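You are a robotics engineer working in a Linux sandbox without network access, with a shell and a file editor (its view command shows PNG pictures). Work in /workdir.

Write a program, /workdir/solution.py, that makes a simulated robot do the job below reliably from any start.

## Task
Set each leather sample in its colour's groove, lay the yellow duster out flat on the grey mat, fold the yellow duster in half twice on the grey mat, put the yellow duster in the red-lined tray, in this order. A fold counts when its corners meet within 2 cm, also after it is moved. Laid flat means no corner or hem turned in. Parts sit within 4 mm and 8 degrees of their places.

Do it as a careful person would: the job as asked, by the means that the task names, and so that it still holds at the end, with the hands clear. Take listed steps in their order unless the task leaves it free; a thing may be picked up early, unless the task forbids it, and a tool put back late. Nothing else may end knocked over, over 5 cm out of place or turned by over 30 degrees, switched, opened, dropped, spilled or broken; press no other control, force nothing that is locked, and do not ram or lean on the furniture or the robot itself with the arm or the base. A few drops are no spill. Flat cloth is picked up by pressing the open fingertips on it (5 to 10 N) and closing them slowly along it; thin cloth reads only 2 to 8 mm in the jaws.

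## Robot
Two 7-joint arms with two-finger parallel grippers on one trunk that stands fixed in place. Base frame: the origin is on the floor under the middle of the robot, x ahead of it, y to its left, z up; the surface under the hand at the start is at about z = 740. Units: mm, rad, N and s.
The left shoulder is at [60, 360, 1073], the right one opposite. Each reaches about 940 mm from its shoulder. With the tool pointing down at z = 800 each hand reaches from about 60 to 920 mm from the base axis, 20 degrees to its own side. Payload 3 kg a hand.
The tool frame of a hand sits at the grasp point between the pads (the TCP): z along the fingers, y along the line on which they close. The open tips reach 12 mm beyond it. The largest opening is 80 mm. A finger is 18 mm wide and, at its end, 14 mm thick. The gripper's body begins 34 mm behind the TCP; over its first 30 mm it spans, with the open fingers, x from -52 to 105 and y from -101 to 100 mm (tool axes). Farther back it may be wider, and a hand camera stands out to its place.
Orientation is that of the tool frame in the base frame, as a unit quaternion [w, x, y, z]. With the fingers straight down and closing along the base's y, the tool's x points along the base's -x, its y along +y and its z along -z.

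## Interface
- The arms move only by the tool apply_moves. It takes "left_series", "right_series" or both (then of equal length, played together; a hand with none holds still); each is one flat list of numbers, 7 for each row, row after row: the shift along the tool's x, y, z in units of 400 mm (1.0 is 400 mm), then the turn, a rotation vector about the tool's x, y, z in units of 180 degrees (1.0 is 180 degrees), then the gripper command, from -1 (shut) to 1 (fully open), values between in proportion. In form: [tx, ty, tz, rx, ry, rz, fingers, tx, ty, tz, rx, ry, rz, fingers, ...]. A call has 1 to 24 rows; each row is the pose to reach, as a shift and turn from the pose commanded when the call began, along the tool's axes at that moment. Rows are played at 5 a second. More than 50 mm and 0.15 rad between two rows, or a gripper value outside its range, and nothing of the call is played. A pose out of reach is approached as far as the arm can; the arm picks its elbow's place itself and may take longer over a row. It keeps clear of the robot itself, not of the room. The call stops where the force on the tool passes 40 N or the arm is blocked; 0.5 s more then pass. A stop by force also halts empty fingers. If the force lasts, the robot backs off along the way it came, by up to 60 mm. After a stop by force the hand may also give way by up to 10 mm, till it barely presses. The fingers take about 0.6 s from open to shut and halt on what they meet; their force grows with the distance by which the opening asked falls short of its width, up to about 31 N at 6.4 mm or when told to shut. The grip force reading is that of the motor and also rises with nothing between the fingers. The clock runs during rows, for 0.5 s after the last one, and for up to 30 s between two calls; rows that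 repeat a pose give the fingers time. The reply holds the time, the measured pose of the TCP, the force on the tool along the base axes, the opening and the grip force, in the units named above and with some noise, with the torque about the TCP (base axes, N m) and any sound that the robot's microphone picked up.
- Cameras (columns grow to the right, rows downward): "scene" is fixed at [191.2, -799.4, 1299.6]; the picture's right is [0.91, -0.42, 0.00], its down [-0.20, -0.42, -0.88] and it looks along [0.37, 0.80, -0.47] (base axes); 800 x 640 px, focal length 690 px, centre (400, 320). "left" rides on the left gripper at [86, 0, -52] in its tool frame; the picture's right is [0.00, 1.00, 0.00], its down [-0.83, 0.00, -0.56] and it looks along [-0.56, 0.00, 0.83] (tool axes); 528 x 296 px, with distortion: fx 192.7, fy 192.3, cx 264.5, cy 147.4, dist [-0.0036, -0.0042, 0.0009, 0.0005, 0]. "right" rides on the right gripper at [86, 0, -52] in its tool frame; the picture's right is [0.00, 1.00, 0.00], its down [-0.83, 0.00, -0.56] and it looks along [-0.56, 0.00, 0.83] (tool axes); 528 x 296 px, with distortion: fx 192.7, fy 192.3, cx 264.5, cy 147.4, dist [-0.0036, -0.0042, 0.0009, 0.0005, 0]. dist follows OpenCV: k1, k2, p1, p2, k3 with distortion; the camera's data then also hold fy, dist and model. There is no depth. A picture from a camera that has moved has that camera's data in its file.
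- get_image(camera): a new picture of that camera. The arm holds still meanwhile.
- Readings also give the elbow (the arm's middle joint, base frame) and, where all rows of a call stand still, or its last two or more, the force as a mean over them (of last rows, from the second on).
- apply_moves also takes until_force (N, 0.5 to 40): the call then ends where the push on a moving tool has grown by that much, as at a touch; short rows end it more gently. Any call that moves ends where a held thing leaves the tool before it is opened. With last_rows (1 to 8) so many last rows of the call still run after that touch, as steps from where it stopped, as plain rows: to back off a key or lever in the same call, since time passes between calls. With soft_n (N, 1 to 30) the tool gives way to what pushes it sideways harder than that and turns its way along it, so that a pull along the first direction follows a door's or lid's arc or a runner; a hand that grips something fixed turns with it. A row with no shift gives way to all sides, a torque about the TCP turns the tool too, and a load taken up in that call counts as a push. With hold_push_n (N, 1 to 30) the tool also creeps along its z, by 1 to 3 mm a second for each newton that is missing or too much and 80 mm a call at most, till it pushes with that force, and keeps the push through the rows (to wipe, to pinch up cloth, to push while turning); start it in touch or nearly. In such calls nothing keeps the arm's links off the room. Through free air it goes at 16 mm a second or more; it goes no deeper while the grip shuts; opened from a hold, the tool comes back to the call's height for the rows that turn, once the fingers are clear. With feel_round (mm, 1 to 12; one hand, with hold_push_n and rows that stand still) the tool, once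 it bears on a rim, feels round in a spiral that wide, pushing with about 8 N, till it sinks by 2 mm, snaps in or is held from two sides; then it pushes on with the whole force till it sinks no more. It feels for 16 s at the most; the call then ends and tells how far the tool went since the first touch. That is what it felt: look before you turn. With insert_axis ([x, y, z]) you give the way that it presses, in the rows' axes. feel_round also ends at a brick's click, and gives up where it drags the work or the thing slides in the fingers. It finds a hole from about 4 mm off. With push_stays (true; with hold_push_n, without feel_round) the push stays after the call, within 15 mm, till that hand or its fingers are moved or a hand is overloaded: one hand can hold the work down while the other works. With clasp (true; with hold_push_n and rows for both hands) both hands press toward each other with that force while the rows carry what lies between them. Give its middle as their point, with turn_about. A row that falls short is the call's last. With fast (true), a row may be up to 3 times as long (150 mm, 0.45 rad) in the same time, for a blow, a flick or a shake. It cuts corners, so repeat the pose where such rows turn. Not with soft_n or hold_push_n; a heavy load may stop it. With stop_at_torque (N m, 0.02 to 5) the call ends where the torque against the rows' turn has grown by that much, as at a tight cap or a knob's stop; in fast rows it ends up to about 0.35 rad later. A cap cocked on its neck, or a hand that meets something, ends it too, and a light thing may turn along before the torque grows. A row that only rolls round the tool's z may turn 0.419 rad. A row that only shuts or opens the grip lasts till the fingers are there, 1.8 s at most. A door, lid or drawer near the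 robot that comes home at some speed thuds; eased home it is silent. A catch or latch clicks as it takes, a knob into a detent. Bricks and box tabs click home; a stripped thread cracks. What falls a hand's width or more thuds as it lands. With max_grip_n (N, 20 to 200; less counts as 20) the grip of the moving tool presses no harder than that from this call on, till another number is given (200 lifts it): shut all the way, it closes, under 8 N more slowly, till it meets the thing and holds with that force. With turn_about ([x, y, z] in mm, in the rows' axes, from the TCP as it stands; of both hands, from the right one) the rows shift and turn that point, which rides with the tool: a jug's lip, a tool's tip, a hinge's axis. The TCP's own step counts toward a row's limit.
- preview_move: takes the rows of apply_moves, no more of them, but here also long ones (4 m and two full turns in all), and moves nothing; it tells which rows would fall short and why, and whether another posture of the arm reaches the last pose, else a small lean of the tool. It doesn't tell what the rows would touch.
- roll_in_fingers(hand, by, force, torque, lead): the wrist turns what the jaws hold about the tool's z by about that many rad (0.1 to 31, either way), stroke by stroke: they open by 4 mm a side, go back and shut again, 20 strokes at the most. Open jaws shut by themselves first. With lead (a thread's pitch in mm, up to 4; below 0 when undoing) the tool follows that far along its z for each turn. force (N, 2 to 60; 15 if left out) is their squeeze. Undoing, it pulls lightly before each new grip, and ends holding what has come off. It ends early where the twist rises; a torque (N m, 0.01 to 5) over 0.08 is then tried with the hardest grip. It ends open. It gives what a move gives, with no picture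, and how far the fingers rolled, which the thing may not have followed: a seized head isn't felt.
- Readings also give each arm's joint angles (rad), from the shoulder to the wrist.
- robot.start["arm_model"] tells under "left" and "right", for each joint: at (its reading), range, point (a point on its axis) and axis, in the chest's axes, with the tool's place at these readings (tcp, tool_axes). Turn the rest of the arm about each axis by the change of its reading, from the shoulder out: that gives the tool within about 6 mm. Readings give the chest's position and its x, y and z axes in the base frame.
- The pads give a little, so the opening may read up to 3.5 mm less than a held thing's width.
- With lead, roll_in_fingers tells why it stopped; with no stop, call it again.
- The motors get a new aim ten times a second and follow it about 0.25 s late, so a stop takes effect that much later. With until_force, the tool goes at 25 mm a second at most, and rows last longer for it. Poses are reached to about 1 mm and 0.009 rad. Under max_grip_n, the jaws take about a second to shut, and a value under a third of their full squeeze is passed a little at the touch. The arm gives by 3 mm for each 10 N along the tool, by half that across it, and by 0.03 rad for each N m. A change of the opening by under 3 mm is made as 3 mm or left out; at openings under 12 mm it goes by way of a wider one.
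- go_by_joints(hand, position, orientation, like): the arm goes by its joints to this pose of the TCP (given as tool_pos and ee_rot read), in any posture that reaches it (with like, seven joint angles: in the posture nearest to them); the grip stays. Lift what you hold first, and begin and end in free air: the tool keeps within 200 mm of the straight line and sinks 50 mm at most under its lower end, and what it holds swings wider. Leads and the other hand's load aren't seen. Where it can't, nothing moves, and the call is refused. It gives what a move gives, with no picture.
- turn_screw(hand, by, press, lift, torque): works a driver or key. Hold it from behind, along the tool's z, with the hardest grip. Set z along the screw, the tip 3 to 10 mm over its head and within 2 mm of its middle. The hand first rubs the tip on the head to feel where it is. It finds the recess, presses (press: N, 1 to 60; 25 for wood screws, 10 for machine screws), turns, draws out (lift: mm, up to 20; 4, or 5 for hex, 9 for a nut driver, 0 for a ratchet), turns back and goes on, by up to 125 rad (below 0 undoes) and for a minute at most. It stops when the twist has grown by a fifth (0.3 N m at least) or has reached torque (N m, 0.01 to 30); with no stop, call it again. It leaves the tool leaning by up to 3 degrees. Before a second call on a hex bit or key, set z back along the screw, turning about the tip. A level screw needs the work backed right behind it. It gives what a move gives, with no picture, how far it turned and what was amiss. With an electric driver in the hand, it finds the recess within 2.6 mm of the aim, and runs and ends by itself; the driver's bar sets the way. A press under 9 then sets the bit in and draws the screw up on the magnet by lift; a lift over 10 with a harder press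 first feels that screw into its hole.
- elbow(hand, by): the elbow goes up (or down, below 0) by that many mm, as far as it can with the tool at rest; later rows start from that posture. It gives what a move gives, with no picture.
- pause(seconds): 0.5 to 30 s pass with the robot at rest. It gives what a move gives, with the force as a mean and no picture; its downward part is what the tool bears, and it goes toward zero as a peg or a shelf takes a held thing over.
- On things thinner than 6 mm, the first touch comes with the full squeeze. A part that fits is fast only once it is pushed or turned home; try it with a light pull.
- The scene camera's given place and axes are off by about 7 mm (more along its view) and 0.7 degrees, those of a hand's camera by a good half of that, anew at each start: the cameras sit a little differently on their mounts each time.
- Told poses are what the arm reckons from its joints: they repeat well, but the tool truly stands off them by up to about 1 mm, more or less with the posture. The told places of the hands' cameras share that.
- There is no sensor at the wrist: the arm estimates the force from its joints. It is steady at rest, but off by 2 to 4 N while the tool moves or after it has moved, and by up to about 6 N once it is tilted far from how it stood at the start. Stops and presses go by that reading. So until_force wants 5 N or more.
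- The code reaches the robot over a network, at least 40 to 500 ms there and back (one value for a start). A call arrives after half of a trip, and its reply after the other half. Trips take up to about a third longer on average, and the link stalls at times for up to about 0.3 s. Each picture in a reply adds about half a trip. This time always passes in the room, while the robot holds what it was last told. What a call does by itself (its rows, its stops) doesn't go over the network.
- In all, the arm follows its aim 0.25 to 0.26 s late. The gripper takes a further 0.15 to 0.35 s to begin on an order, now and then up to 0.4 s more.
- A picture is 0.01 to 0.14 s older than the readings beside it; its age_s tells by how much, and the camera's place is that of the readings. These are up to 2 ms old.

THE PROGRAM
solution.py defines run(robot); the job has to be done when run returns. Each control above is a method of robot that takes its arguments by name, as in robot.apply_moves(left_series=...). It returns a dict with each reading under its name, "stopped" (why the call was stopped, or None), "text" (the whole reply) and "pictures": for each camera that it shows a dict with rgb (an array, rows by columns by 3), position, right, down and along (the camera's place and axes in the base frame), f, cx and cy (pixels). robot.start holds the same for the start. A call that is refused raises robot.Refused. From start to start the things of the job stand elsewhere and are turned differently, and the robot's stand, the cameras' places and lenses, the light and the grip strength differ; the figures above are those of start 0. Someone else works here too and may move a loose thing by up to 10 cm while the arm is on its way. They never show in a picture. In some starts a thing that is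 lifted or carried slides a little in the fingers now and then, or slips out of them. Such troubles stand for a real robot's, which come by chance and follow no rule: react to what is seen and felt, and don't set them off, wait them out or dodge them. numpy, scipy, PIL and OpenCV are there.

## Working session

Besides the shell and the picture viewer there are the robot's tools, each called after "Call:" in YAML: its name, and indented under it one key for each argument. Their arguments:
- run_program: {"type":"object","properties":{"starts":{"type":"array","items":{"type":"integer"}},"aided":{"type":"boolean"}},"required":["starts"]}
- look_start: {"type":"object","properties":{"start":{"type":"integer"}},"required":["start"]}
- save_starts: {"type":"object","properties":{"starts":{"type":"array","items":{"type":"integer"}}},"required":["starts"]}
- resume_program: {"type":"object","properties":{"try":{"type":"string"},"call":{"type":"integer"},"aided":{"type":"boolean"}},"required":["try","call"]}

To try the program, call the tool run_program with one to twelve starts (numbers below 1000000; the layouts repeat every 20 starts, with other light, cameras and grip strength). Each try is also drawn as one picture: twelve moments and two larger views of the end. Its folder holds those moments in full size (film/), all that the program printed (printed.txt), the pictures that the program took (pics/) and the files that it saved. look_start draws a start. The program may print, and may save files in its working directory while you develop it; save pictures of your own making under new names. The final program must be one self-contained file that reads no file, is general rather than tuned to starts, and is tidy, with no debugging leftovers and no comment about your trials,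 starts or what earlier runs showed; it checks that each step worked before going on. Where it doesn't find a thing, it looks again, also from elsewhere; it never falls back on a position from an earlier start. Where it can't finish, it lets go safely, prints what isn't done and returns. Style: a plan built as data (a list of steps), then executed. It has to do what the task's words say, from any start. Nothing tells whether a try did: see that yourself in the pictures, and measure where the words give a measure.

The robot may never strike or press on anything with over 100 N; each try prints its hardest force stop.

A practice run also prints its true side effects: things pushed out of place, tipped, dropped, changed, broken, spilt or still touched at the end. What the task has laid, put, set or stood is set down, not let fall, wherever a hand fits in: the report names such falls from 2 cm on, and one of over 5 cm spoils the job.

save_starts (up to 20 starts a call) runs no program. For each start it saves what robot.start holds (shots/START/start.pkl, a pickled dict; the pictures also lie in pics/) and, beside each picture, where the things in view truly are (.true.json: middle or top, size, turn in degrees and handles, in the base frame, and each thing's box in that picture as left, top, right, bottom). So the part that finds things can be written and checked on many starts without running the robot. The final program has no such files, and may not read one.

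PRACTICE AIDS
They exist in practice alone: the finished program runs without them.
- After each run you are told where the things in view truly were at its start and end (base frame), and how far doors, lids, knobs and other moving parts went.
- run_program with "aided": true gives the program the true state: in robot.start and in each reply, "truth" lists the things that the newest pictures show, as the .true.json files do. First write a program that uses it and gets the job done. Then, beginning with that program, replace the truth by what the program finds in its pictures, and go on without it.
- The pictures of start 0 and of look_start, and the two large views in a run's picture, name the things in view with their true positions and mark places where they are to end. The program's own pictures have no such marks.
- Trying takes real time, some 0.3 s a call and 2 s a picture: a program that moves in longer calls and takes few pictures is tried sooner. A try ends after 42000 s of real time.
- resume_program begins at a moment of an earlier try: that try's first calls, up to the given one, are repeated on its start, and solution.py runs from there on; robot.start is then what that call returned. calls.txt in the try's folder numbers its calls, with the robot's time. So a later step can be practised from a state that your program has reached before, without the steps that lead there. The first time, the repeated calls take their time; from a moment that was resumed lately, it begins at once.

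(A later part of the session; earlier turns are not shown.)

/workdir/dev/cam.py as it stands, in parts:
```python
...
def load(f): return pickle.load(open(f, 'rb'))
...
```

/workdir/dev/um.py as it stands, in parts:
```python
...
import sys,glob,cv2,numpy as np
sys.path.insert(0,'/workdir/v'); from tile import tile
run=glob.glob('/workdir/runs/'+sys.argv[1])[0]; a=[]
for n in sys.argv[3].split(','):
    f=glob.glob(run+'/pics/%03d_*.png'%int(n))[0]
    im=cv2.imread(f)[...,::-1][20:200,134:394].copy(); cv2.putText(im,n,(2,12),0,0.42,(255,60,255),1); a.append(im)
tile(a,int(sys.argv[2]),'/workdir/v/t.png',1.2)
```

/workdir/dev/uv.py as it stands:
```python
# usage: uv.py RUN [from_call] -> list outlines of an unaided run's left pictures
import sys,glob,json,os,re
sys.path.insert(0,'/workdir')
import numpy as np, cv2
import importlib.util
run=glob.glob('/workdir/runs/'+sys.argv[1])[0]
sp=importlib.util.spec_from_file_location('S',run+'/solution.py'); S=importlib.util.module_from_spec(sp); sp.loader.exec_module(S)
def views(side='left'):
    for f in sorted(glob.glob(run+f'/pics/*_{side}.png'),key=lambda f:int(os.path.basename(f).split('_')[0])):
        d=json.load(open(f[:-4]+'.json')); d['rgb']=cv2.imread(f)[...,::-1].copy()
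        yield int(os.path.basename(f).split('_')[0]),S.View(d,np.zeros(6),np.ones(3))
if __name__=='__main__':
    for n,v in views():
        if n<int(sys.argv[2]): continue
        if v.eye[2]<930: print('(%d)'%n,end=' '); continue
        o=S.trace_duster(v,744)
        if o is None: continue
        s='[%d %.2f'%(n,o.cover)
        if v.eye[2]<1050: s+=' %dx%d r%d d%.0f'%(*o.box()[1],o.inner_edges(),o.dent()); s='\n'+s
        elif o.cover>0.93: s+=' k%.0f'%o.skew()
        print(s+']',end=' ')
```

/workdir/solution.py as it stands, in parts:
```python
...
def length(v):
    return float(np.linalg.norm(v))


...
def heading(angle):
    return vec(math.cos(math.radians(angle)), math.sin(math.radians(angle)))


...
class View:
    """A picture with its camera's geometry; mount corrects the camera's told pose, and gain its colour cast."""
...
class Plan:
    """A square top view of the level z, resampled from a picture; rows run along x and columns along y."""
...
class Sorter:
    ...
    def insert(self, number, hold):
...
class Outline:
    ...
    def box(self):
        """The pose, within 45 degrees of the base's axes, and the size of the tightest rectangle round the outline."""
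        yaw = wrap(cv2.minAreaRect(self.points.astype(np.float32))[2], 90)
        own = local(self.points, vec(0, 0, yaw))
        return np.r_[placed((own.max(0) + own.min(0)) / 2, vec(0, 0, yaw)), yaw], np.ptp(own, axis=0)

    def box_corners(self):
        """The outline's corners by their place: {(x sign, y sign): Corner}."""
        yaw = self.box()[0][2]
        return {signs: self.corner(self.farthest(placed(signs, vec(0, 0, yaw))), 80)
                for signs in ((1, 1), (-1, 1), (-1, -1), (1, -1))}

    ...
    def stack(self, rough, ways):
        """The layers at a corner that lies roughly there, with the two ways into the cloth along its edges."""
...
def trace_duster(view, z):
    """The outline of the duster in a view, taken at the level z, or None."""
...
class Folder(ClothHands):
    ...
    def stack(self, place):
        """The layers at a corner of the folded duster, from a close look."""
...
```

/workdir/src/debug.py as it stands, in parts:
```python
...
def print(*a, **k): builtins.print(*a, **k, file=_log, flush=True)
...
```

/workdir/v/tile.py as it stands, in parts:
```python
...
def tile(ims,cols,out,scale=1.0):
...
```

```bash
cd /workdir && cat src/debug.py src/xr.py src/x10.py n.sh m.sh; ls runs | sed 's/_.*//' | sort -n | uniq | tail -30 | tr '\n' ' '
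```

```text
# ---------------------------------------------------------------- DEBUG
import pickle, sys, base64, traceback, time as _time
_T0 = _time.time()
np.set_printoptions(precision=2, suppress=True, linewidth=200)
import builtins
_log = open('log.txt', 'w')
def print(*a, **k): builtins.print(*a, **k, file=_log, flush=True)
_look, _move = Arms.look, Arms.move
DBG = {'n': 0, 'truth': {}, 'tag': None}
def _note(r):
    for t in (r.get('truth') or []): DBG['truth'][t['name']] = t
def look(self, side, tag=None):
    r = self.robot.get_image(camera=side); _note(r)
    p = r['pictures'][side]; d = dict(p)
    d['reading'] = {k: v for k, v in self.reading.items() if k not in ('pictures', 'text', 'truth')}
    d['truth'] = r.get('truth'); d['mount'] = self.mount[side]; d['gain'] = self.gain[side]; d['side'] = side; d['grip'] = self.grip[side]
    f = sys._getframe(1)
    while f.f_code.co_name in ('lies_flat', 'look_from', 'look_down', 'survey', 'glance', 'seen', 'handle'): f = f.f_back
    name = '%03d_%s_%s' % (DBG['n'], side[0], tag or f.f_code.co_name.strip('<>')); DBG['n'] += 1
    pickle.dump(d, open(name + '.pkl', 'wb'))
    v = View(p, self.mount[side], self.gain[side]); v.name = name
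    return v
def move(self, ways, *a, **k):
    b4 = {s: self.pos(s) for s in ways}
    try:
        r = _move(self, ways, *a, **k)
        return r
    except Hitch as e:
        f = sys._getframe(1); st = []
        while f and len(st) < 4: st.append(f'{f.f_code.co_name}:{f.f_lineno}'); f = f.f_back
        print('STOP', self.reading['time_s'], st, str(e)[:110])
        if 'its limit' in str(e): print('FORCE', [(s, b4[s], self.pos(s), self.turn(s).round(), self.width(s), self.reading[s + '_ft_force'], self.reading[s + '_joint angles']) for s in ways], str(e)[110:400])
        raise
    finally:
        _note(self.reading)
Arms.look, Arms.move = look, move
def T(name):
    for k, t in DBG['truth'].items():
        if k.startswith(name): return t
NAMES = ('tan', 'black', 'red l', 'teal', 'brown', 'silver', 'pink')
def tpose(n):
    t = T(NAMES[n]); return t and np.r_[placed(vec(-4.1, 0), vec(*t['centre'][:2], t['yaw'])), t['yaw']]
def dbg_board():
    B = T('grooved'); bp = vec(*B['centre'][:2], B['yaw'])
    for n in range(7):
        t = T(NAMES[n])
        if t: print(NAMES[n][:3], (local(tpose(n), bp) - (GROOVE_APEXES[n], 0)).round(1), wrap(t['yaw'] - B['yaw']), t['tilt'], t['foot_top_z'][1] - B['foot_top_z'][1], end=' | ')
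    print()
def ckpt(tag, *objs):
    a = objs[0].arms; a.wait()
    skip = ('arms', 'site', 'robot', 'reading', 'sorter')
    st = [{k: (('Board', tuple(v)) if isinstance(v, Board) else v) for k, v in vars(o).items() if k not in skip} for o in (a,) + objs]
    pickle.dump({'t': a.reading['time_s'], 'st': st, 'pos': np.r_[a.pos('left'), a.pos('right')], 'only': False}, open(f'ck_{tag}.state', 'wb'))
def restore(blob, *objs):
    a = objs[0].arms; a.wait()
    for c in pickle.loads(base64.b64decode(blob)):
        if length(c['pos'] - np.r_[a.pos('left'), a.pos('right')]) < 1.0 or c['only']:
            for o, s in zip((a,) + objs, c['st']):
                for k, v in s.items(): setattr(o, k, Board(*v[1]) if isinstance(v, tuple) and len(v) and isinstance(v[0], str) and v[0] == 'Board' else v)
            return
def dbg_corner(tip):
    c = np.array(T('yellow')['own_corners']); d = np.linalg.norm(c[:, :2] - tip, axis=1)
    return '#%d:%.0f' % (d.argmin(), d.min())
def offs():
    c = np.array(T('yellow')['own_corners']); o = DBG.get('order')
    if o is None: return ''
    B2, T2, T1, B1 = c[o]; f = lambda v: '%d,%d,%d' % tuple(v)
    if length(B1 - B2) > 150: return 'T2 %s T1 %s' % (f(T2 - B2), f(T1 - B1))
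    return 'T2 %s T1 %s B1 %s max %.0f' % (f(T2 - B2), f(T1 - B2), f(B1 - B2), np.linalg.norm(c[:, None] - c, axis=-1).max())
def tell(f, tag, side='left'):
    f.arms.look(side, tag); print('(%s %s)' % (tag, offs()), end=' ')
def dbg_cloth(f, o=None):
    t = T('yellow'); c = np.array(t['own_corners'])
    if t['lies_open'] > 0.9: DBG['order'] = [int(np.argmax(c[:, :2] @ d)) for d in ((1, 1), (-1, 1), (-1, -1), (1, -1))]
    s = '[%d' % (DBG['n'] - 1)
    if o is not None:
        s += ' %.2f' % o.cover
        if o.cover > 0.925 or f.folds: s += ' %dx%d %s d%.0f f%s' % (*o.box()[1], 'r%d' % o.inner_edges() if f.folds else 'k%.0f' % o.skew(), o.dent(), ','.join('%.0f' % k.flaw for k in o.box_corners().values()))
    if f.folds: s += ' ' + offs()
    print(s + ']', end=' ')
def quick(robot):
    _note(robot.start)
    site = Site(robot); fo = Folder(site)
    site.stand_back(); site.arms.go('left', vantage(vec(540, 100, 740), 470, 0, grip=44)); v = site.arms.look('left')
    m = T('grey mat'); site.mat = vec(*m['top'][:2], wrap(m['yaw'], 90)); site.contact = {'left': 754.1, 'right': 754.1}
    site.arms.gain['left'] = grey_gain(v, site.mat, 742)
    B = T('grooved'); site.board = vec(*B['centre'][:2], B['yaw']); t = T('red-lined'); site.tray = vec(*t['centre'][:2], wrap(t['yaw'], 90))
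    return site, fo
def scene(a, tag):
    r = a.robot.get_image(camera='scene'); _note(r); cv2.imwrite('sc_%s.png' % tag, np.asarray(r['pictures']['scene']['rgb'])[..., ::-1])
    c = np.array(T('yellow')['own_corners']); s = [x for x in SIDES if a.grip[x] < 8]
def closeups(f, tip, inward):
    f.site.stand_back(['right'])
    f.site.travel('left', vantage(at(tip + 15 * inward, 746), 150, 0, 23, 44), 60); f.arms.look('left', 'close')
    f.site.travel('left', vantage(at(tip + 15 * inward, 746), 150, 0, 23, 44)._replace(pos=at(tip + 5 * inward, 800), turn=(bearing(inward), 0, 0)), 60); f.arms.look('left', 'oblique')
def resume(robot, folds):
    _note(robot.start)
    site = Site(robot); fo = Folder(site); a = site.arms
    f = np.array(robot.get_image(camera='scene')['pictures']['scene']['position'])
    CAL = min(CALS, key=lambda c: length(c['f'] - f))
    for s in SIDES: a.mount[s], a.gain[s] = map(np.array, CAL[s])
    DBG['truth'].update(CAL['truth']); a.look('left')
    m = T('grey mat'); site.mat = vec(*m['top'][:2], wrap(m['yaw'], 90)); site.contact = dict(CAL['contact']); site.calibrated = True
    B = T('grooved'); site.board = vec(*B['centre'][:2], B['yaw']); t = T('red-lined'); site.tray = vec(*t['centre'][:2], wrap(t['yaw'], 90))
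    DBG['order'] = ([None] + [o for t, o in CAL['order'] if t <= robot.start['time_s']])[-1]
    fo.folds = folds; fo.spot = np.array(T('yellow')['own_corners']).mean(0)[:2]
    return site, fo, a
def snap(fo, tag, side='left'):
    fo.arms.look(side, tag); dbg_cloth(fo); scene(fo.arms, tag)
def gaps():
    c = np.array(T('yellow')['own_corners']); return sorted(round(length(c[i] - c[j])) for i, j in ((0, 3), (1, 2), (0, 1), (2, 3), (0, 2), (1, 3)))
def rel():
    c = np.array(T('yellow')['own_corners']); print('   rel', (c - c.mean(0)).round().astype(int).tolist())
def snap(fo, tag, side='left', sc=False):
    fo.arms.look(side, tag); print(tag, end=' '); dbg_cloth(fo)
    if sc: scene(fo.arms, tag)
def cs(): print('   ', str(np.array(T('yellow')['own_corners']).astype(int).tolist()).replace(', ', ' '))
P = {}
def pf(fo, tag):
    a = fo.arms; a.look('left', tag)
    c = np.array(T('yellow')['own_corners']); B2, T2, T1, B1 = c[DBG['order']]
    d = (a.pos('left') - c.mean(0))[:2]; fr = vec(0, 0, bearing(d) - 45)
    f = lambda v: '%d,%d,%d' % (*np.round(local(v, fr)), v[2])
    print(tag, 'dir %.0f hand %.0f z %.0f L %.0f: T2 %s T1 %s B1 %s' % (bearing(d), a.turn('left')[0] + 90, a.pos('left')[2] - 740, length(d), f(T2 - B2), f(T1 - B2), f(B1 - B2)))
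class Enough(Exception): pass
def run(robot):
  try:
    _note(robot.start); pickle.dump(robot.start['pictures']['scene']['position'], open('scene.pos', 'wb'))
    site = Site(robot); fo = Folder(site); so = Sorter(site)
    _sp = fo.spread
    def spread():
        if site.arms.reading['time_s'] > 1350: raise Enough()
        _sp()
    fo.spread = spread
    plan = build_plan(site, so, fo)
    if execute(plan[:1]): return
    so.check_board(); execute(plan[8:9])
    while site.arms.reading['time_s'] < 1200:
        fo.folds = 0; fo.outline = None
        print('UNDONE' if execute(plan[9:13]) else 'DONE', site.arms.reading['time_s'])
  except Enough: pass
  except Exception as e: print(traceback.format_exc()[-400:])
  print(round(_time.time() - _T0))
#!/bin/bash
/workdir/m.sh "$1" | python3 -c "
import sys,re
t=sys.stdin.read()
t=re.sub(r'get_bearings:.*\n|make_room:.*\n|slid .*\n|FORCE .*\n|SHORT\n| o 0|\((laid|scooped|got|down|again) [^)]*\)','',t)
t=re.sub(r'STOP [\d.]+ \[([^\]]*)\] (stopped in row \d+ )?',lambda m:'STOP '+m[1].split(', ')[-1].split(':')[0]+' ',t)
out=[]
for l in t.split('\n'):
    if l.startswith('spread'):
        l=re.sub(r'tip \S+|hang \d+|[AD] \d+ \[[^\]]*\] \d+ \d+ \S+|span \S+|w[1-9][\d.]*','',l); l='~'+l[7:]
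        l=re.sub(r'\[\d+ 0\.[0-5]\d\] *(?=.*\[)','.',l); l=re.sub(r'\[\d+ 0\.9\d[^\]]*\] *(?=\[)','+',l)
    out.append(re.sub(' +',' ',l).strip())
print('\n'.join(out).replace('\n~',' ~').replace('fold_first','F1').replace('fold_second','F2').replace('put_away','PUT'))
"
#!/bin/bash
# usage: m.sh RUN  -> compact log
for f in /workdir/runs/$1*/log.txt; do echo "== $(basename $(dirname $f))"; grep -v "^$" $f | sed -E 's/untwist \[[^]]*\] \[[^]]*\] None//g; s/\((turned|open|taken|hang|st) [^)]*\)//g; s/; the commanded pose.*//; s/, .(execute|run|<mod|_run)[^]]*\]/]/; s/\x27//g; s/ +/ /g; s/SHORT.*/SHORT/; s/ f[0-9]+,[0-9]+,[0-9]+,[0-9]+//g; s/Could not [a-z -]* yet: /!/; s/\(the readings.*//; s/^>> //; s/flaws \{[^}]*\}//' | grep -v "^!" | grep -v "^\[[0-9]* [0-9.]*\] *$"; done
104 105 106 107 108 109 110 111 112 113 114 115 116 117 118 119 120 121 122 123 124 125 126 127 128 129 130 131 132 133 
```

```bash
cd /workdir && for f in runs/1{0,1,2}?_*/log.txt; do grep -a -B1 "^FORCE" $f | grep -av "^--" | sed -E 's/.*STOP/STOP/; s/\(the readings.*//; s/array//g; s/ +/ /g' | paste - - | sed "s|^|$(basename $(dirname $f)) |" | sed -E "s/the force on the tool passed its limit at//; s/stopped in //; s/'//g; s/\) the stop.*//" | cut -c1-330; done | tail -40
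```

```text
111_start52 STOP 945.3 [go:308, pinch:1524, catch:1555, open_up:1727] row 8 (left hand):  51 N 	FORCE [(left, ([446. , 139.9, 756.6]), ([446. , 139.4, 758.2]), ([-47., -7., 0.]), 10.8, [0.4, -0.2, 1.3], [0.316, 0.44, 0.115, 2.581, -0.337, 0.014, -0.063])] stop); the commanded pose is now the measured one
111_start52 STOP 1919.2 [go:308, travel:858, press:1505, pat:1943] row 11 (left hand):  54 N 	FORCE [(left, ([424.4, 368.5, 918.1]), ([339.7, 295.9, 759.8]), ([-49., -0., -0.]), 0.0, [-1.2, 0.8, 1.0], [0.276, 0.281, -0.25, 2.948, -0.747, -0.112, -0.082])] stop); the commanded pose is now the measured one
112_start52 STOP 596.2 [go:313, pinch:1547, catch:1588, open_up:1763] row 8 (left hand):  50 N 	FORCE [(left, ([470.3, 132.8, 757. ]), ([470.4, 132.5, 757.3]), ([-57., -7., 0.]), 10.8, [0.3, 0.1, 0.4], [0.675, 0.473, -0.073, 2.468, 0.656, 0.122, -1.042])] stop); the commanded pose is now the measured one
112_start52 STOP 734.8 [go:313, pinch:1547, catch:1588, take_corner:1606] row 2 (left hand):  48 N 	FORCE [(left, ([380.7, 230.5, 756. ]), ([382.3, 230.9, 755.7]), ([-89., 0., 0.]), 2.5, [-0.8, 2.9, 7.2], [0.326, 0.325, -0.021, 2.815, -0.321, -0.002, -0.932])] stop); the commanded pose is now the measured one
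116_start47 STOP 246.2 [go:313, pinch:1547, catch:1588, take_corner:1606] row 3 (left hand):  47 N 	FORCE [(left, ([352.5, 111.3, 755.5]), ([355.8, 110.8, 755.7]), ([-90., 0., -0.]), 2.1, [0.2, -0.6, 1.0], [0.829, 0.365, -0.063, 2.697, 0.293, 0.091, -1.094])] stop); the commanded pose is now the measured one
116_start47 STOP 282.5 [go:313, pinch:1547, catch:1588, take_corner:1606] row 1 (right hand):  54 N 	FORCE [(right, ([ 351.9, -137.2, 756.2]), ([ 352.9, -137.6, 755.8]), ([90., 0., -0.]), 2.5, [-0.3, -0.1, 4.2], [0.527, 0.344, 0.035, 2.754, -0.375, 0.044, -0.635])] stop); the commanded pose is now the measured one
116_start47 STOP 694.9 [go:313, pinch:1547, catch:1588, take_corner:1606] row 2 (right hand):  56 N 	FORCE [(right, ([ 318.2, -131.1, 756.2]), ([ 318.5, -131. , 756.1]), ([86., -0., 0.]), 1.7, [-0.9, -0.1, 1.0], [0.752, 0.319, 0.021, 2.824, 0.208, 0.0, -0.937])] stop); the commanded pose is now the measured one
116_start52 STOP 206.2 [go:313, pinch:1547, catch:1588, take_corner:1606] row 9 (left hand):  66 N 	FORCE [(left, ([378. , 225.6, 756.1]), ([389.1, 225.5, 756.4]), ([-94., 0., 0.]), 11.2, [-1.5, -0.9, 0.8], [0.565, 0.335, -0.051, 2.777, 0.52, 0.028, -1.644])] stop); the commanded pose is now the measured one
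116_start52 STOP 206.9 [let_go:1647, persist:2052, execute:2074, run:2225] row 1 (left hand):  50 N 	FORCE [(left, ([389.1, 225.5, 756.4]), ([389. , 225.5, 757.3]), ([-94., 0., 0.]), 11.2, [-1.1, 0.1, 0.3], [0.569, 0.332, -0.054, 2.779, 0.518, 0.031, -1.642]), (right, ([394.2, -52. , 829.7]), ([394.2, -52. , 829.7]), ([95., -0.,
117_start47 STOP 6.7 [go:313, run:2215, <module>:75, _run_code:88] row 17 (left hand):  41 N 	FORCE [(left, ([610.2, 184.2, 980.7]), ([376.9, 225.3, 776. ]), ([-94., 0., -1.]), 44.1, [-0.4, 0.6, -1.5], [0.33, 0.229, 0.035, 2.848, -0.147, 0.077, -1.131])] stop); the commanded pose is now the measured one
118_start47 STOP 35.2 [go:313, run:2221, <module>:75, _run_code:88] row 6 (left hand):  40 N 	FORCE [(left, ([368.5, 169.6, 754.1]), ([370.5, 169.9, 754.3]), ([-94., 0., -0.]), 21.6, [1.2, 0.1, -0.4], [0.415, 0.347, 0.044, 2.759, -0.377, 0.044, -0.808])] stop); the commanded pose is now the measured one
118_start47 STOP 45.6 [go:313, run:2221, <module>:75, _run_code:88] row 6 (left hand):  40 N 	FORCE [(left, ([354.3, 110.6, 754.3]), ([357.2, 110.9, 754.4]), ([-90., 0., -0.]), 34.2, [-0.6, -0.4, -0.9], [0.401, 0.384, 0.164, 2.672, -0.588, 0.11, -0.428])] stop); the commanded pose is now the measured one
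119_start49 STOP 25.4 [go:313, touch:320, feel_mat:839, get_bearings:815] row 8 (left hand):  40 N 	FORCE [(left, ([465.1, 51.1, 767.1]), ([464.7, 50.1, 754.6]), ([-0., 0., 0.]), 44.1, [-1.9, 0.9, 0.4], [0.593, 0.529, 0.049, 2.316, -0.082, 0.3, 0.707])] stop); the commanded pose is now the measured one
119_start54 STOP 973.6 [go:313, pinch:1547, catch:1588, take_corner:1606] row 3 (right hand):  68 N 	FORCE [(right, ([ 430.2, -212.1, 755.9]), ([ 431.6, -211.5, 756.4]), ([90., 0., 0.]), 1.7, [-0.4, 1.3, -0.7], [0.471, 0.374, -0.051, 2.662, 0.183, 0.113, -1.328])] stop); the commanded pose is now the measured one
119_start54 STOP 1355.3 [go:313, pinch:1547, catch:1588, take_corner:1606] row 3 (right hand):  47 N 	FORCE [(right, ([ 420.5, -219.2, 756.1]), ([ 421.8, -219.4, 756.4]), ([87., 0., 0.]), 1.7, [-1.3, 1.7, -0.9], [0.23, 0.363, 0.075, 2.697, -0.278, 0.091, -0.934])] stop); the commanded pose is now the measured one
125_start47 STOP 13.3 [go:313, run:2230, <module>:75, _run_code:88] row 5 (left hand):  40 N 	FORCE [(left, ([362.5, 169.8, 755.7]), ([363.8, 169.7, 755.7]), ([-90., -12., -0.]), 33.6, [0.2, 1.1, -0.3], [0.571, 0.358, 0.133, 2.646, 1.529, 0.117, -2.396])] stop); the commanded pose is now the measured one
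125_start47 STOP 28.5 [go:313, run:2230, <module>:75, _run_code:88] row 6 (left hand):  49 N 	FORCE [(left, ([359.5, 111.2, 755.8]), ([361.6, 112.4, 755.8]), ([-90., -12., -0.]), 20.4, [-1.4, 2.0, 2.3], [0.525, 0.407, 0.295, 2.594, 1.365, 0.037, -2.143])] stop); the commanded pose is now the measured one
125_start47 STOP 43.6 [go:313, run:2230, <module>:75, _run_code:88] row 6 (left hand):  40 N 	FORCE [(left, ([369. , 168.9, 755.3]), ([370.6, 168.9, 755.6]), ([-90., 10., -0.]), 21.2, [-0.4, 1.0, -0.3], [0.408, 0.339, 0.075, 2.674, -0.716, 0.279, -0.387])] stop); the commanded pose is now the measured one
125_start47 STOP 58.8 [go:313, run:2230, <module>:75, _run_code:88] row 6 (left hand):  51 N 	FORCE [(left, ([361.5, 109.8, 755.5]), ([363.3, 110. , 755.6]), ([-90., 10., -0.]), 22.7, [-1.4, 2.0, 0.7], [0.436, 0.382, 0.19, 2.587, -0.654, 0.349, -0.319])] stop); the commanded pose is now the measured one
125_start47 STOP 70.5 [go:313, run:2230, <module>:75, _run_code:88] row 6 (left hand):  40 N 	FORCE [(left, ([359.9, 169.8, 754.3]), ([361.3, 169.7, 754.3]), ([-90., -0., 0.]), 40.1, [-0.1, -0.1, -0.7], [-0.569, 0.585, 0.826, 2.651, -1.414, 0.415, -0.009])] stop); the commanded pose is now the measured one
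125_start47 STOP 79.2 [go:313, touch:320, run:2226, <module>:75] row 11 (left hand):  40 N 	FORCE [(left, ([350.7, 112.2, 770.2]), ([351.7, 111.5, 754.2]), ([-90., 0., 0.]), 44.1, [-1.1, -0.1, -0.4], [-0.543, 0.744, 0.962, 2.574, -1.447, 0.593, 0.119])] stop); the commanded pose is now the measured one
125_start47 STOP 98.4 [go:313, run:2230, <module>:75, _run_code:88] row 5 (left hand):  52 N 	FORCE [(left, ([372. , 169.9, 754. ]), ([374. , 170.1, 754.2]), ([-90., -0., -0.]), 17.2, [-1.2, 0.6, 3.6], [-0.002, 0.398, 0.33, 2.681, -0.981, 0.15, -0.286])] stop); the commanded pose is now the measured one
125_start47 STOP 118.4 [go:313, run:2230, <module>:75, _run_code:88] row 4 (left hand):  40 N 	FORCE [(left, ([362.9, 110.4, 754.1]), ([364.3, 110.8, 754.3]), ([-90., -0., -0.]), 16.8, [-0.6, 1.8, 1.8], [0.005, 0.459, 0.473, 2.601, -1.012, 0.237, -0.133])] stop); the commanded pose is now the measured one
128_start51 STOP 716.3 [go:313, pinch:1568, catch:1609, take_corner:1628] row 9 (right hand):  67 N 	FORCE [(right, ([ 364.3, -173.9, 755.7]), ([ 376.2, -175.1, 755.9]), ([89., -0., 0.]), 10.9, [1.0, -1.4, 4.2], [0.867, 0.361, -0.166, 2.716, 0.773, 0.093, -1.618])] stop); the commanded pose is now the measured one
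128_start66 STOP 290.5 [go:313, pinch:1568, catch:1609, take_corner:1628] row 8 (right hand):  50 N 	FORCE [(right, ([ 344.5, -181. , 755.9]), ([ 351.9, -180.6, 755.7]), ([89., 0., 0.]), 13.3, [0.3, -0.5, 1.1], [0.445, 0.321, -0.002, 2.82, -0.435, 0.0, -0.682])] stop); the commanded pose is now the measured one
```

```bash
cd /workdir && cat > dev/fin.py <<'E'
# usage: fin.py -> verifier values at the end of unaided runs
import sys,glob,json,os
import numpy as np, cv2, importlib.util
sys.path.insert(0,'/workdir/v'); from tile import tile
sp=importlib.util.spec_from_file_location('S','/workdir/runs/133_start90/solution.py'); S=importlib.util.module_from_spec(sp); sp.loader.exec_module(S)
def views(run,side='left'):
    for f in sorted(glob.glob(run+f'/pics/*_{side}.png'),key=lambda f:int(os.path.basename(f).split('_')[0]))[-3:]:
        d=json.load(open(f[:-4]+'.json')); d['rgb']=cv2.imread(f)[...,::-1].copy()
        yield S.View(d,np.zeros(6),np.ones(3))
ims=[]
for run in sorted(glob.glob('/workdir/runs/133_*'))+[f'/workdir/runs/127_start{n}' for n in (60,61,62,63,64,65,68)]:
    vs=list(views(run)); o=S.trace_duster(vs[-2],744); c=S.trace_duster(vs[-1],747)
    place=(1,-1); tip,yaw=o.box_corners()[place].tip,o.box()[0][2]
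    ways=-np.array(place)[:,None]*[S.heading(yaw),S.heading(yaw+90)]
    st=c.stack(tip,ways); ex=o.box()[1]-149
    print(run[-2:], 'excess',ex.round(1),'set',st.setbacks,'val %.1f'%S.length(np.maximum(np.maximum(1.3*ex,0),st.setbacks)))
    p=S.Plan(vs[-1],st.tip+15*ways.sum(0),80,747,0.4); im=np.clip(p.rgb,0,255).astype(np.uint8)[::-1,::-1].copy()
    cv2.putText(im,run[-2:],(2,14),0,0.5,(255,255,255),1); ims.append(im)
tile(ims[:13],5,'/workdir/v/t.png',1.2)
E
python3 dev/fin.py
```

```text
86 excess [ 2. -0.] set [5.5 0. ] val 5.5
87 excess [-0.8 -0.4] set [6.5 0. ] val 6.5
90 excess [5.9 7.2] set [7. 0.] val 12.1
91 excess [-1.6  2.3] set [5.  9.5] val 10.7
92 excess [3.5 4.3] set [10.  0.] val 11.5
93 excess [5.7 5.3] set [11.5  0. ] val 13.4
94 excess [4.9 2.9] set [7. 0.] val 7.9
95 excess [3.2 2.2] set [0. 0.] val 5.0
96 excess [7.  3.8] set [11.5  0. ] val 12.5
97 excess [3.8 1.8] set [11.  0.] val 11.2
98 excess [0.6 2.8] set [10.5  0. ] val 11.1
99 excess [0.4 0.1] set [0. 0.] val 0.6
60 excess [13.3 12.5] set [ 7. 10.] val 23.7
61 excess [-1.1 -1.4] set [11.  0.] val 11.0
62 excess [6.3 8.2] set [7. 0.] val 13.4
63 excess [-0.7 -3. ] set [8.5 0. ] val 8.5
64 excess [ 9.6 11. ] set [11.   7.5] val 19.0
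65 excess [3.3 2.4] set [8.5 0. ] val 9.1
68 excess [ 2.5 -0.2] set [9. 0.] val 9.0
```

View /workdir/v/t.png

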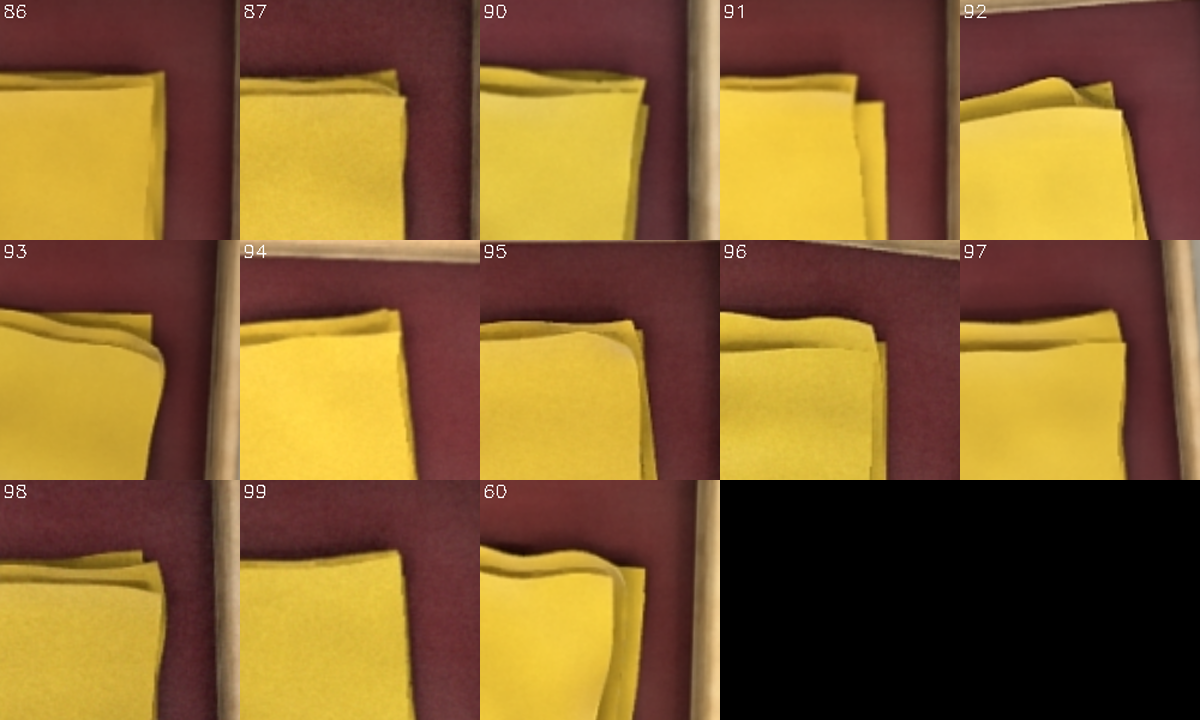

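```bash
cd /workdir && python3 - <<'E'
import re,glob,numpy as np
rows=[]
for f in sorted(glob.glob('runs/11[69]_*/log.txt')+glob.glob('runs/12[0-8]_*/log.txt')):
    t=open(f,errors='ignore').read()
    segs=t.split('\n>> ')
    for i,s in enumerate(segs):
        if s.startswith('fold_second') or s.startswith('put_away'):
            m=re.findall(r'\[\d+ (0\.\d\d) (\d+x\d+) r(\d+) d\d+ f\S+ T2 (\S+) T1 (\S+) B1 (\S+) max (\d+)\]',s)
            sb=re.findall(r' s(-?\d+,-?\d+) ',s)
            if m: print(f[5:16],s[:4],' -> '.join('r%s T2 %s T1 %s B1 %s m%s'%x[2:] for x in m[-1:]),sb[-1:] )
E
```

```text
116_start41 fold r0 T2 4,-5,-8 T1 6,5,-8 B1 9,10,-8 m16 ['0,5']
116_start41 fold r0 T2 1,-10,-1 T1 -11,4,-9 B1 -11,8,-10 m23 ['11,10']
116_start41 fold r1006 T2 -4,-9,-3 T1 -3,-30,-25 B1 -4,-30,-26 m40 []
116_start44 fold r0 T2 1,-1,-2 T1 -9,3,-13 B1 -7,12,-13 m19 ['9,0']
116_start44 put_ r0 T2 4,-1,-3 T1 -1,-12,-12 B1 -7,-12,-15 m20 ['4,11']
116_start44 fold r0 T2 1,-1,-1 T1 -8,16,-11 B1 -5,16,-11 m22 ['0,0']
116_start44 fold r0 T2 -3,-2,-3 T1 -18,0,-15 B1 -17,6,-15 m23 ['15,0']
116_start46 fold r185 T2 10,-1,-6 T1 7,-17,1 B1 -5,-9,-10 m18 []
116_start47 fold r0 T2 -4,0,-17 T1 -21,26,-2 B1 -24,18,-17 m34 []
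116_start48 fold r0 T2 13,2,-1 T1 -8,11,-11 B1 -7,14,-12 m26 ['5,0']
116_start48 fold r0 T2 6,0,0 T1 2,-2,-7 B1 -3,8,-11 m16 ['0,0']
116_start48 put_ r26 T2 2,5,1 T1 1,-10,-10 B1 -8,-12,-12 m24 ['0,12']
116_start52 fold r0 T2 14,-5,-10 T1 -10,13,-11 B1 -9,16,-13 m31 ['0,0']
116_start53 fold r76 T2 8,-13,-8 T1 -22,22,-9 B1 9,27,-10 m46 []
116_start53 fold r129 T2 -1,-1,0 T1 -5,8,-10 B1 -7,9,-13 m17 ['7,7']
116_start55 fold r2839 T2 30,3,4 T1 1,5,-1 B1 40,53,1 m66 []
116_start55 fold r0 T2 -1,-2,1 T1 -6,-1,-9 B1 -13,3,-14 m20 ['12,9']
119_start40 fold r3 T2 1,2,-2 T1 -6,-10,-11 B1 -5,-4,-11 m17 ['6,9']
119_start40 put_ r354 T2 3,1,0 T1 13,-19,-10 B1 8,-20,-10 m25 []
119_start40 fold r0 T2 1,7,-3 T1 10,8,-6 B1 8,18,-7 m21 ['0,0']
119_start40 fold r0 T2 -5,0,-8 T1 2,1,-10 B1 4,3,-10 m11 ['0,0']
119_start40 put_ r3 T2 -2,-6,-8 T1 -5,0,-13 B1 -6,2,-13 m14 ['0,0']
119_start42 fold r0 T2 -1,-3,-2 T1 -3,-6,-16 B1 -5,8,-16 m19 ['0,0']
119_start42 put_ r0 T2 3,-4,-1 T1 7,-9,-18 B1 -5,-10,-18 m21 ['7,9']
119_start42 fold r0 T2 -1,0,0 T1 0,18,-10 B1 14,38,-12 m43 ['0,0']
119_start42 fold r0 T2 1,0,-3 T1 -1,-8,-7 B1 -3,-1,-12 m12 ['0,7']
119_start42 put_ r0 T2 4,-3,-3 T1 9,-10,-7 B1 5,-14,-13 m20 ['9,13']
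119_start43 fold r167 T2 7,-34,-8 T1 -1,-15,-15 B1 3,-21,-15 m36 []
119_start43 fold r245 T2 -6,-7,-11 T1 -11,21,-11 B1 -9,19,-11 m28 []
119_start45 fold r0 T2 -3,2,0 T1 -1,-14,-5 B1 -11,2,-6 m19 ['8,13']
119_start45 fold r56 T2 3,-7,-3 T1 -14,-12,-18 B1 -17,-4,-18 m26 []
119_start49 fold r58 T2 12,-2,-5 T1 -4,24,-5 B1 1,18,-5 m31 ['0,0']
119_start49 fold r0 T2 6,-11,-7 T1 0,4,-5 B1 3,1,-8 m16 ['0,9']
119_start50 fold r0 T2 1,-7,-11 T1 -3,-3,-12 B1 -2,-5,-15 m16 ['0,0']
119_start50 put_ r0 T2 9,-1,-11 T1 4,-12,-12 B1 4,-13,-16 m21 ['5,10']
119_start50 fold r0 T2 0,-7,-7 T1 7,-7,-11 B1 7,-3,-13 m15 ['0,0']
119_start50 put_ r280 T2 8,-1,-7 T1 10,-6,-10 B1 10,-6,-15 m19 []
119_start51 fold r0 T2 1,-5,-7 T1 7,-8,-7 B1 3,5,-7 m14 ['0,7']
119_start51 put_ r0 T2 7,-2,-11 T1 10,0,-11 B1 -1,-2,-11 m15 ['8,0']
119_start54 fold r0 T2 0,-3,0 T1 -4,1,-10 B1 -6,2,-14 m16 ['0,0']
119_start54 put_ r130 T2 4,-1,-1 T1 1,-16,-11 B1 -2,-18,-15 m24 ['0,14']
119_start54 fold r0 T2 2,-3,-4 T1 -10,1,-15 B1 -7,3,-15 m18 ['9,0']
119_start54 put_ r241 T2 10,-1,-1 T1 8,-21,-14 B1 8,-24,-15 m29 []
119_start57 fold r17 T2 3,-16,5 T1 11,-11,-7 B1 12,-15,-7 m20 ['0,17']
119_start57 fold r0 T2 8,-4,-1 T1 -5,-1,-13 B1 -7,7,-13 m22 ['6,4']
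119_start57 fold r275 T2 1,-10,-1 T1 2,-27,-20 B1 1,-23,-20 m34 []
```

```bash
cd /workdir && for s in 92 97 95; do echo "== $s"; python3 dev/uv.py 133_start$s 170 | sed -E 's/\[[0-9]+ (0\.[0-9]+)\]/\1/g; s/\[[0-9]+ (0\.[0-9]+) (k-?[0-9]+)\]/\1\2/g; s/\([0-9]+\)/()/g; s/ 0\./ ./g'; echo; done
```

```text
== 92
0.23 .36 .32 .32 .33 .37 .37 .19 .21 .30 .57 .83 .93 .96k-5 .97k-4 .97k-4 .97k-5 
[514 .49 151x301 r0 d10] () () () 
[563 .24 153x149 r1112 d4] 
[580 .24 153x147 r0 d5] 
[587 .24 153x147 r0 d5] () .24 
[595 .04 113x45 r0 d15] 
[598 .24 153x148 r0 d4] 
[613 .25 151x155 r142 d4] 
[620 .25 151x156 r118 d5] () .36 .68 .93k10 .95k7 .96k-2 
[740 .48 148x303 r447 d5] .77 .95k-5 .96k-1 .97k-4 .97k-4 .97k-4 
[843 .48 164x317 r21 d41] .48 .82 .95k1 .96k1 .97k-1 
[927 .49 149x301 r0 d5] () () () 
[965 .25 149x157 r566 d16] 
[982 .25 158x158 r378 d23] 
[989 .25 158x158 r367 d23] .42 .37 .37 .38 .39 .39 .36 .79 .92 .92 .94k-8 .96k0 
[1189 .49 149x301 r0 d5] () () () 
[1227 .25 150x153 r236 d4] 
[1235 .25 149x153 r266 d4] .41 .79 .91 .92 .95k2 .96k6 .96k7 .96k-0 
[1381 .49 150x300 r0 d5] () () () 
[1429 .24 151x148 r0 d2] 
[1437 .24 151x148 r0 d2] () .24 
[1445 .08 115x89 r0 d38] 
[1448 .24 151x149 r0 d3] 
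[1462 .25 151x157 r280 d5] 
[1469 .25 151x156 r270 d5] .45 .80 .95k18 .95k17 .95k6 .95k1 .95k1 .97k-4 
[1612 .47 147x307 r0 d9] () .84 .94k-1 .95k-1 .97k-3 
[1696 .47 148x307 r0 d8] () () () 
[1734 .23 141x161 r1135 d5] 
[1751 .24 143x160 r361 d4] 
[1758 .24 145x160 r281 d8] .41 .85 .92 .92 .95k-2 
[1867 .48 148x305 r0 d8] () () () 
[1905 .25 155x157 r1904 d16] 
[1922 .27 173x158 r245 d23] 
[1929 .27 173x158 r238 d23] .45 .84 .92 .93 .96k-2 
[2032 .49 150x301 r0 d4] () () () 
[2070 .27 154x179 r1074 d18] 
[2083 .28 158x173 r257 d12] 
[2086 .28 158x174 r248 d19] .42 .74 .90 .90 .92 .91 .90 .95k1 .95k-7 .95k-8 .96k-8 .96k-8 .97k-7 .90 .92 .95k-1 .36 .69 .91 .92 .94k13 .95k-3 .96k5 .96k-5 .96k4 .96k4 .97k2 .96k2 .96k3 .97k-5 .48 .85 .95k-1 .96k3 .96k3 .97k5 .97k7 .98k2 .96k-10 .97k-6 .98k-1 
[2686 .50 150x303 r0 d4] () () () 
[2723 .24 156x147 r1544 d6] 
[2740 .25 166x154 r713 d30] 
[2747 .25 164x154 r686 d29] .45 .38 .38 .50 .73 .93 .94k3 .95k3 .96k-5 .96k-6 .97k-2 
[2933 .48 149x300 r0 d6] () () () 
[2970 .25 155x151 r0 d3] 
[2978 .25 155x152 r0 d4] () .23 
[2989 .25 154x151 r0 d3] 
[3003 .25 151x153 r0 d4] 
[3010 .25 152x153 r0 d5] () 
== 97
0.19 .41 .34 .34 .36 .68 .89 .94k-1 .94k-2 
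[435 .47 148x293 r0 d5] () () () 
[475 .25 151x159 r361 d8] 
[489 .25 150x157 r0 d5] 
[492 .25 149x157 r0 d5] () .44 .82 .92 .95k2 .96k2 
[598 .48 151x299 r12 d6] () () .82 .88 .87 .88 .84 .88 .88 .89 .83 .29 .78 .84 .92 .94k4 .95k-2 
[873 .46 145x300 r0 d6] () () () 
[911 .25 156x148 r0 d5] 
[914 .25 157x148 r1 d4] () .42 .76 .91 .92 .92 
[1019 .46 145x295 r0 d5] () () () 
[1056 .24 147x150 r313 d3] 
[1065 .24 147x150 r335 d2] .41 .82 .94k7 .94k6 .94k-2 
[1168 .47 146x295 r0 d5] () () () 
[1205 .24 150x146 r0 d4] 
[1213 .24 150x146 r0 d3] () .24 
[1222 .11 148x92 r0 d18] 
[1226 .24 150x147 r0 d3] 
[1239 .24 147x165 r55 d6] 
[1246 .25 147x165 r48 d6] () .39 .81 .92 .93 .94k3 .92 .93 .95k-3 .94k6 .95k6 .96k-1 
[1428 .47 147x296 r0 d4] () () () 
[1468 .25 160x149 r42 d7] 
[1477 .25 160x149 r29 d6] () .42 .54 .35 .47 .37 .78 .80 .91 .93 .94k6 .91 .92 .95k-5 .88 .87 .90 .83 .43 .48 .48 .34 .32 .32 .32 .60 .72 .90 .92 .93 .93 .93k1 .94k3 .93k4 .93 .95k-0 
[2078 .47 154x299 r208 d11] .81 .94k-2 .94k-2 .94k-1 .94k3 .96k-3 .88 .88 .89 .84 .43 .80 .80 .81 .93k-0 .94k0 .95k-8 .94k13 .94k13 .95k2 .95k2 .95k2 
[2422 .47 146x300 r0 d5] () () () 
[2460 .24 152x157 r0 d7] 
[2468 .24 152x157 r0 d7] () .39 .46 .46 .46 .88 .92 .93 .89 .91 .93k3 .94k3 .94k3 
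[2663 .47 146x301 r0 d6] () () () 
[2701 .24 150x155 r0 d3] 
[2708 .24 149x155 r0 d4] () .24 
[2716 .09 148x84 r0 d13] 
[2719 .24 149x155 r0 d4] 
[2732 .25 161x154 r445 d5] 
[2735 .25 162x154 r449 d5] .36 .66 .89 .92 .93k4 .94k2 .94k3 
[2856 .47 146x299 r0 d6] () () () 
[2893 .24 150x152 r0 d4] 
[2900 .24 150x151 r0 d3] () .24 
[2910 .04 149x37 r0 d9] 
[2913 .24 150x150 r0 d3] 
[2926 .24 151x150 r0 d4] 
[2933 .24 152x150 r0 d3] () 
== 95
0.27 .07 .35 .25 .25 .42 .82 .95k-7 .97k-1 .97k-3 
[361 .49 151x296 r0 d4] () () 
[400 .26 153x164 r857 d7] 
[417 .26 151x166 r17 d9] 
[424 .26 151x165 r32 d10] () .42 .80 .94k-1 .95k4 .96k-2 .94k5 .96k4 .97k-4 
[571 .48 149x299 r0 d6] () () 
[621 .24 150x149 r0 d2] 
[629 .24 150x148 r0 d2] () .22 
[637 .03 143x31 r0 d5] 
[640 .24 150x148 r0 d2] 
[653 .25 150x155 r3 d6] 
[661 .25 151x155 r0 d7] () .33 .35 .35 .36 .80 .93k20 .94k16 .95k10 .95k-18 .95k-15 .96k-10 .95k17 .96k16 .96k6 .97k-6 .96k-8 .97k-7 .50 .81 .86 .84 .85 .93k8 .94k12 .95k-1 .40 .77 .94k8 .95k9 .96k-1 
[1159 .48 149x299 r0 d4] () () 
[1220 .24 147x224 r782 d38] 
[1236 .23 189x174 r977 d31] 
[1238 .23 198x170 r903 d26] 
[1245 .23 201x171 r851 d27] .39 .48 .49 .43 .59 .80 .92 .92 .96k0 
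[1412 .41 150x295 r1364 d24] .42 .74 .94k8 .94k4 .96k4 .97k3 .97k4 
[1515 .41 152x299 r1603 d24] .41 .33 .61 .91 .91 .94k10 .95k8 .95k7 .94k-4 .96k-1 .96k-5 .96k-6 .97k-4 
[1699 .48 149x301 r0 d5] () () 
[1746 .24 148x146 r0 d2] 
[1754 .24 148x146 r0 d2] () .23 
[1762 .04 150x41 r0 d12] 
[1765 .24 150x146 r0 d2] 
[1778 .25 151x155 r166 d6] 
[1785 .25 150x155 r118 d5] .46 .41 .41 .33 .31 .31 .41 .81 .92 .93k6 .94k4 .95k-0 .95k-10 .96k-3 .96k-2 .95k4 .96k3 .97k-0 
[2056 .47 150x304 r0 d21] .74 .95k6 .95k4 .97k6 .95k-2 .96k1 .97k-3 .95k1 .97k1 .98k1 
[2213 .48 149x300 r0 d4] () () 
[2261 .25 151x158 r28 d16] 
[2268 .25 151x157 r0 d15] .43 .84 .96k5 .96k1 .97k2 
[2370 .48 149x299 r0 d4] () () 
[2419 .25 154x150 r0 d6] 
[2426 .25 155x149 r0 d7] () .14 
[2437 .25 155x149 r0 d7] 
[2450 .24 151x150 r0 d4] 
[2457 .25 152x151 r0 d4] () 
```

```bash
cd /workdir && cat > dev/pw.py <<'E'
# usage: pw.py COLS run:n,n,n run:n ... -> plan views of the duster
import sys,glob,json,os
import numpy as np, cv2, importlib.util
sys.path.insert(0,'/workdir/v'); from tile import tile
sp=importlib.util.spec_from_file_location('S','/workdir/runs/133_start90/solution.py'); S=importlib.util.module_from_spec(sp); sp.loader.exec_module(S)
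ims=[]; size=int(os.environ.get('SZ',200))
for a in sys.argv[2:]:
    r,ns=a.split(':'); run=glob.glob('/workdir/runs/'+(r if '_' in r else '133_start'+r))[0]
    for n in ns.split(','):
        f=glob.glob(run+'/pics/%03d_*.png'%int(n))[0]
        d=json.load(open(f[:-4]+'.json')); d['rgb']=cv2.imread(f)[...,::-1].copy(); v=S.View(d,np.zeros(6),np.ones(3))
        o=S.trace_duster(v,746)
        p=S.Plan(v,o.box()[0],size,746,size/240); im=np.clip(p.rgb,0,255).astype(np.uint8)[::-1,::-1][:240,:240].copy()
        cv2.putText(im,r[-2:]+':'+n,(2,14),0,0.5,(255,255,255),1); ims.append(im)
tile(ims,int(sys.argv[1]),'/workdir/v/t.png',1.0)
E
python3 dev/pw.py 6 92:598,613,1448,1462 95:640,653,1765,1778 97:1226,1239,2719,2732 87:541,556,1387,1402 92:2989,3003
```

```text
(no output)
```

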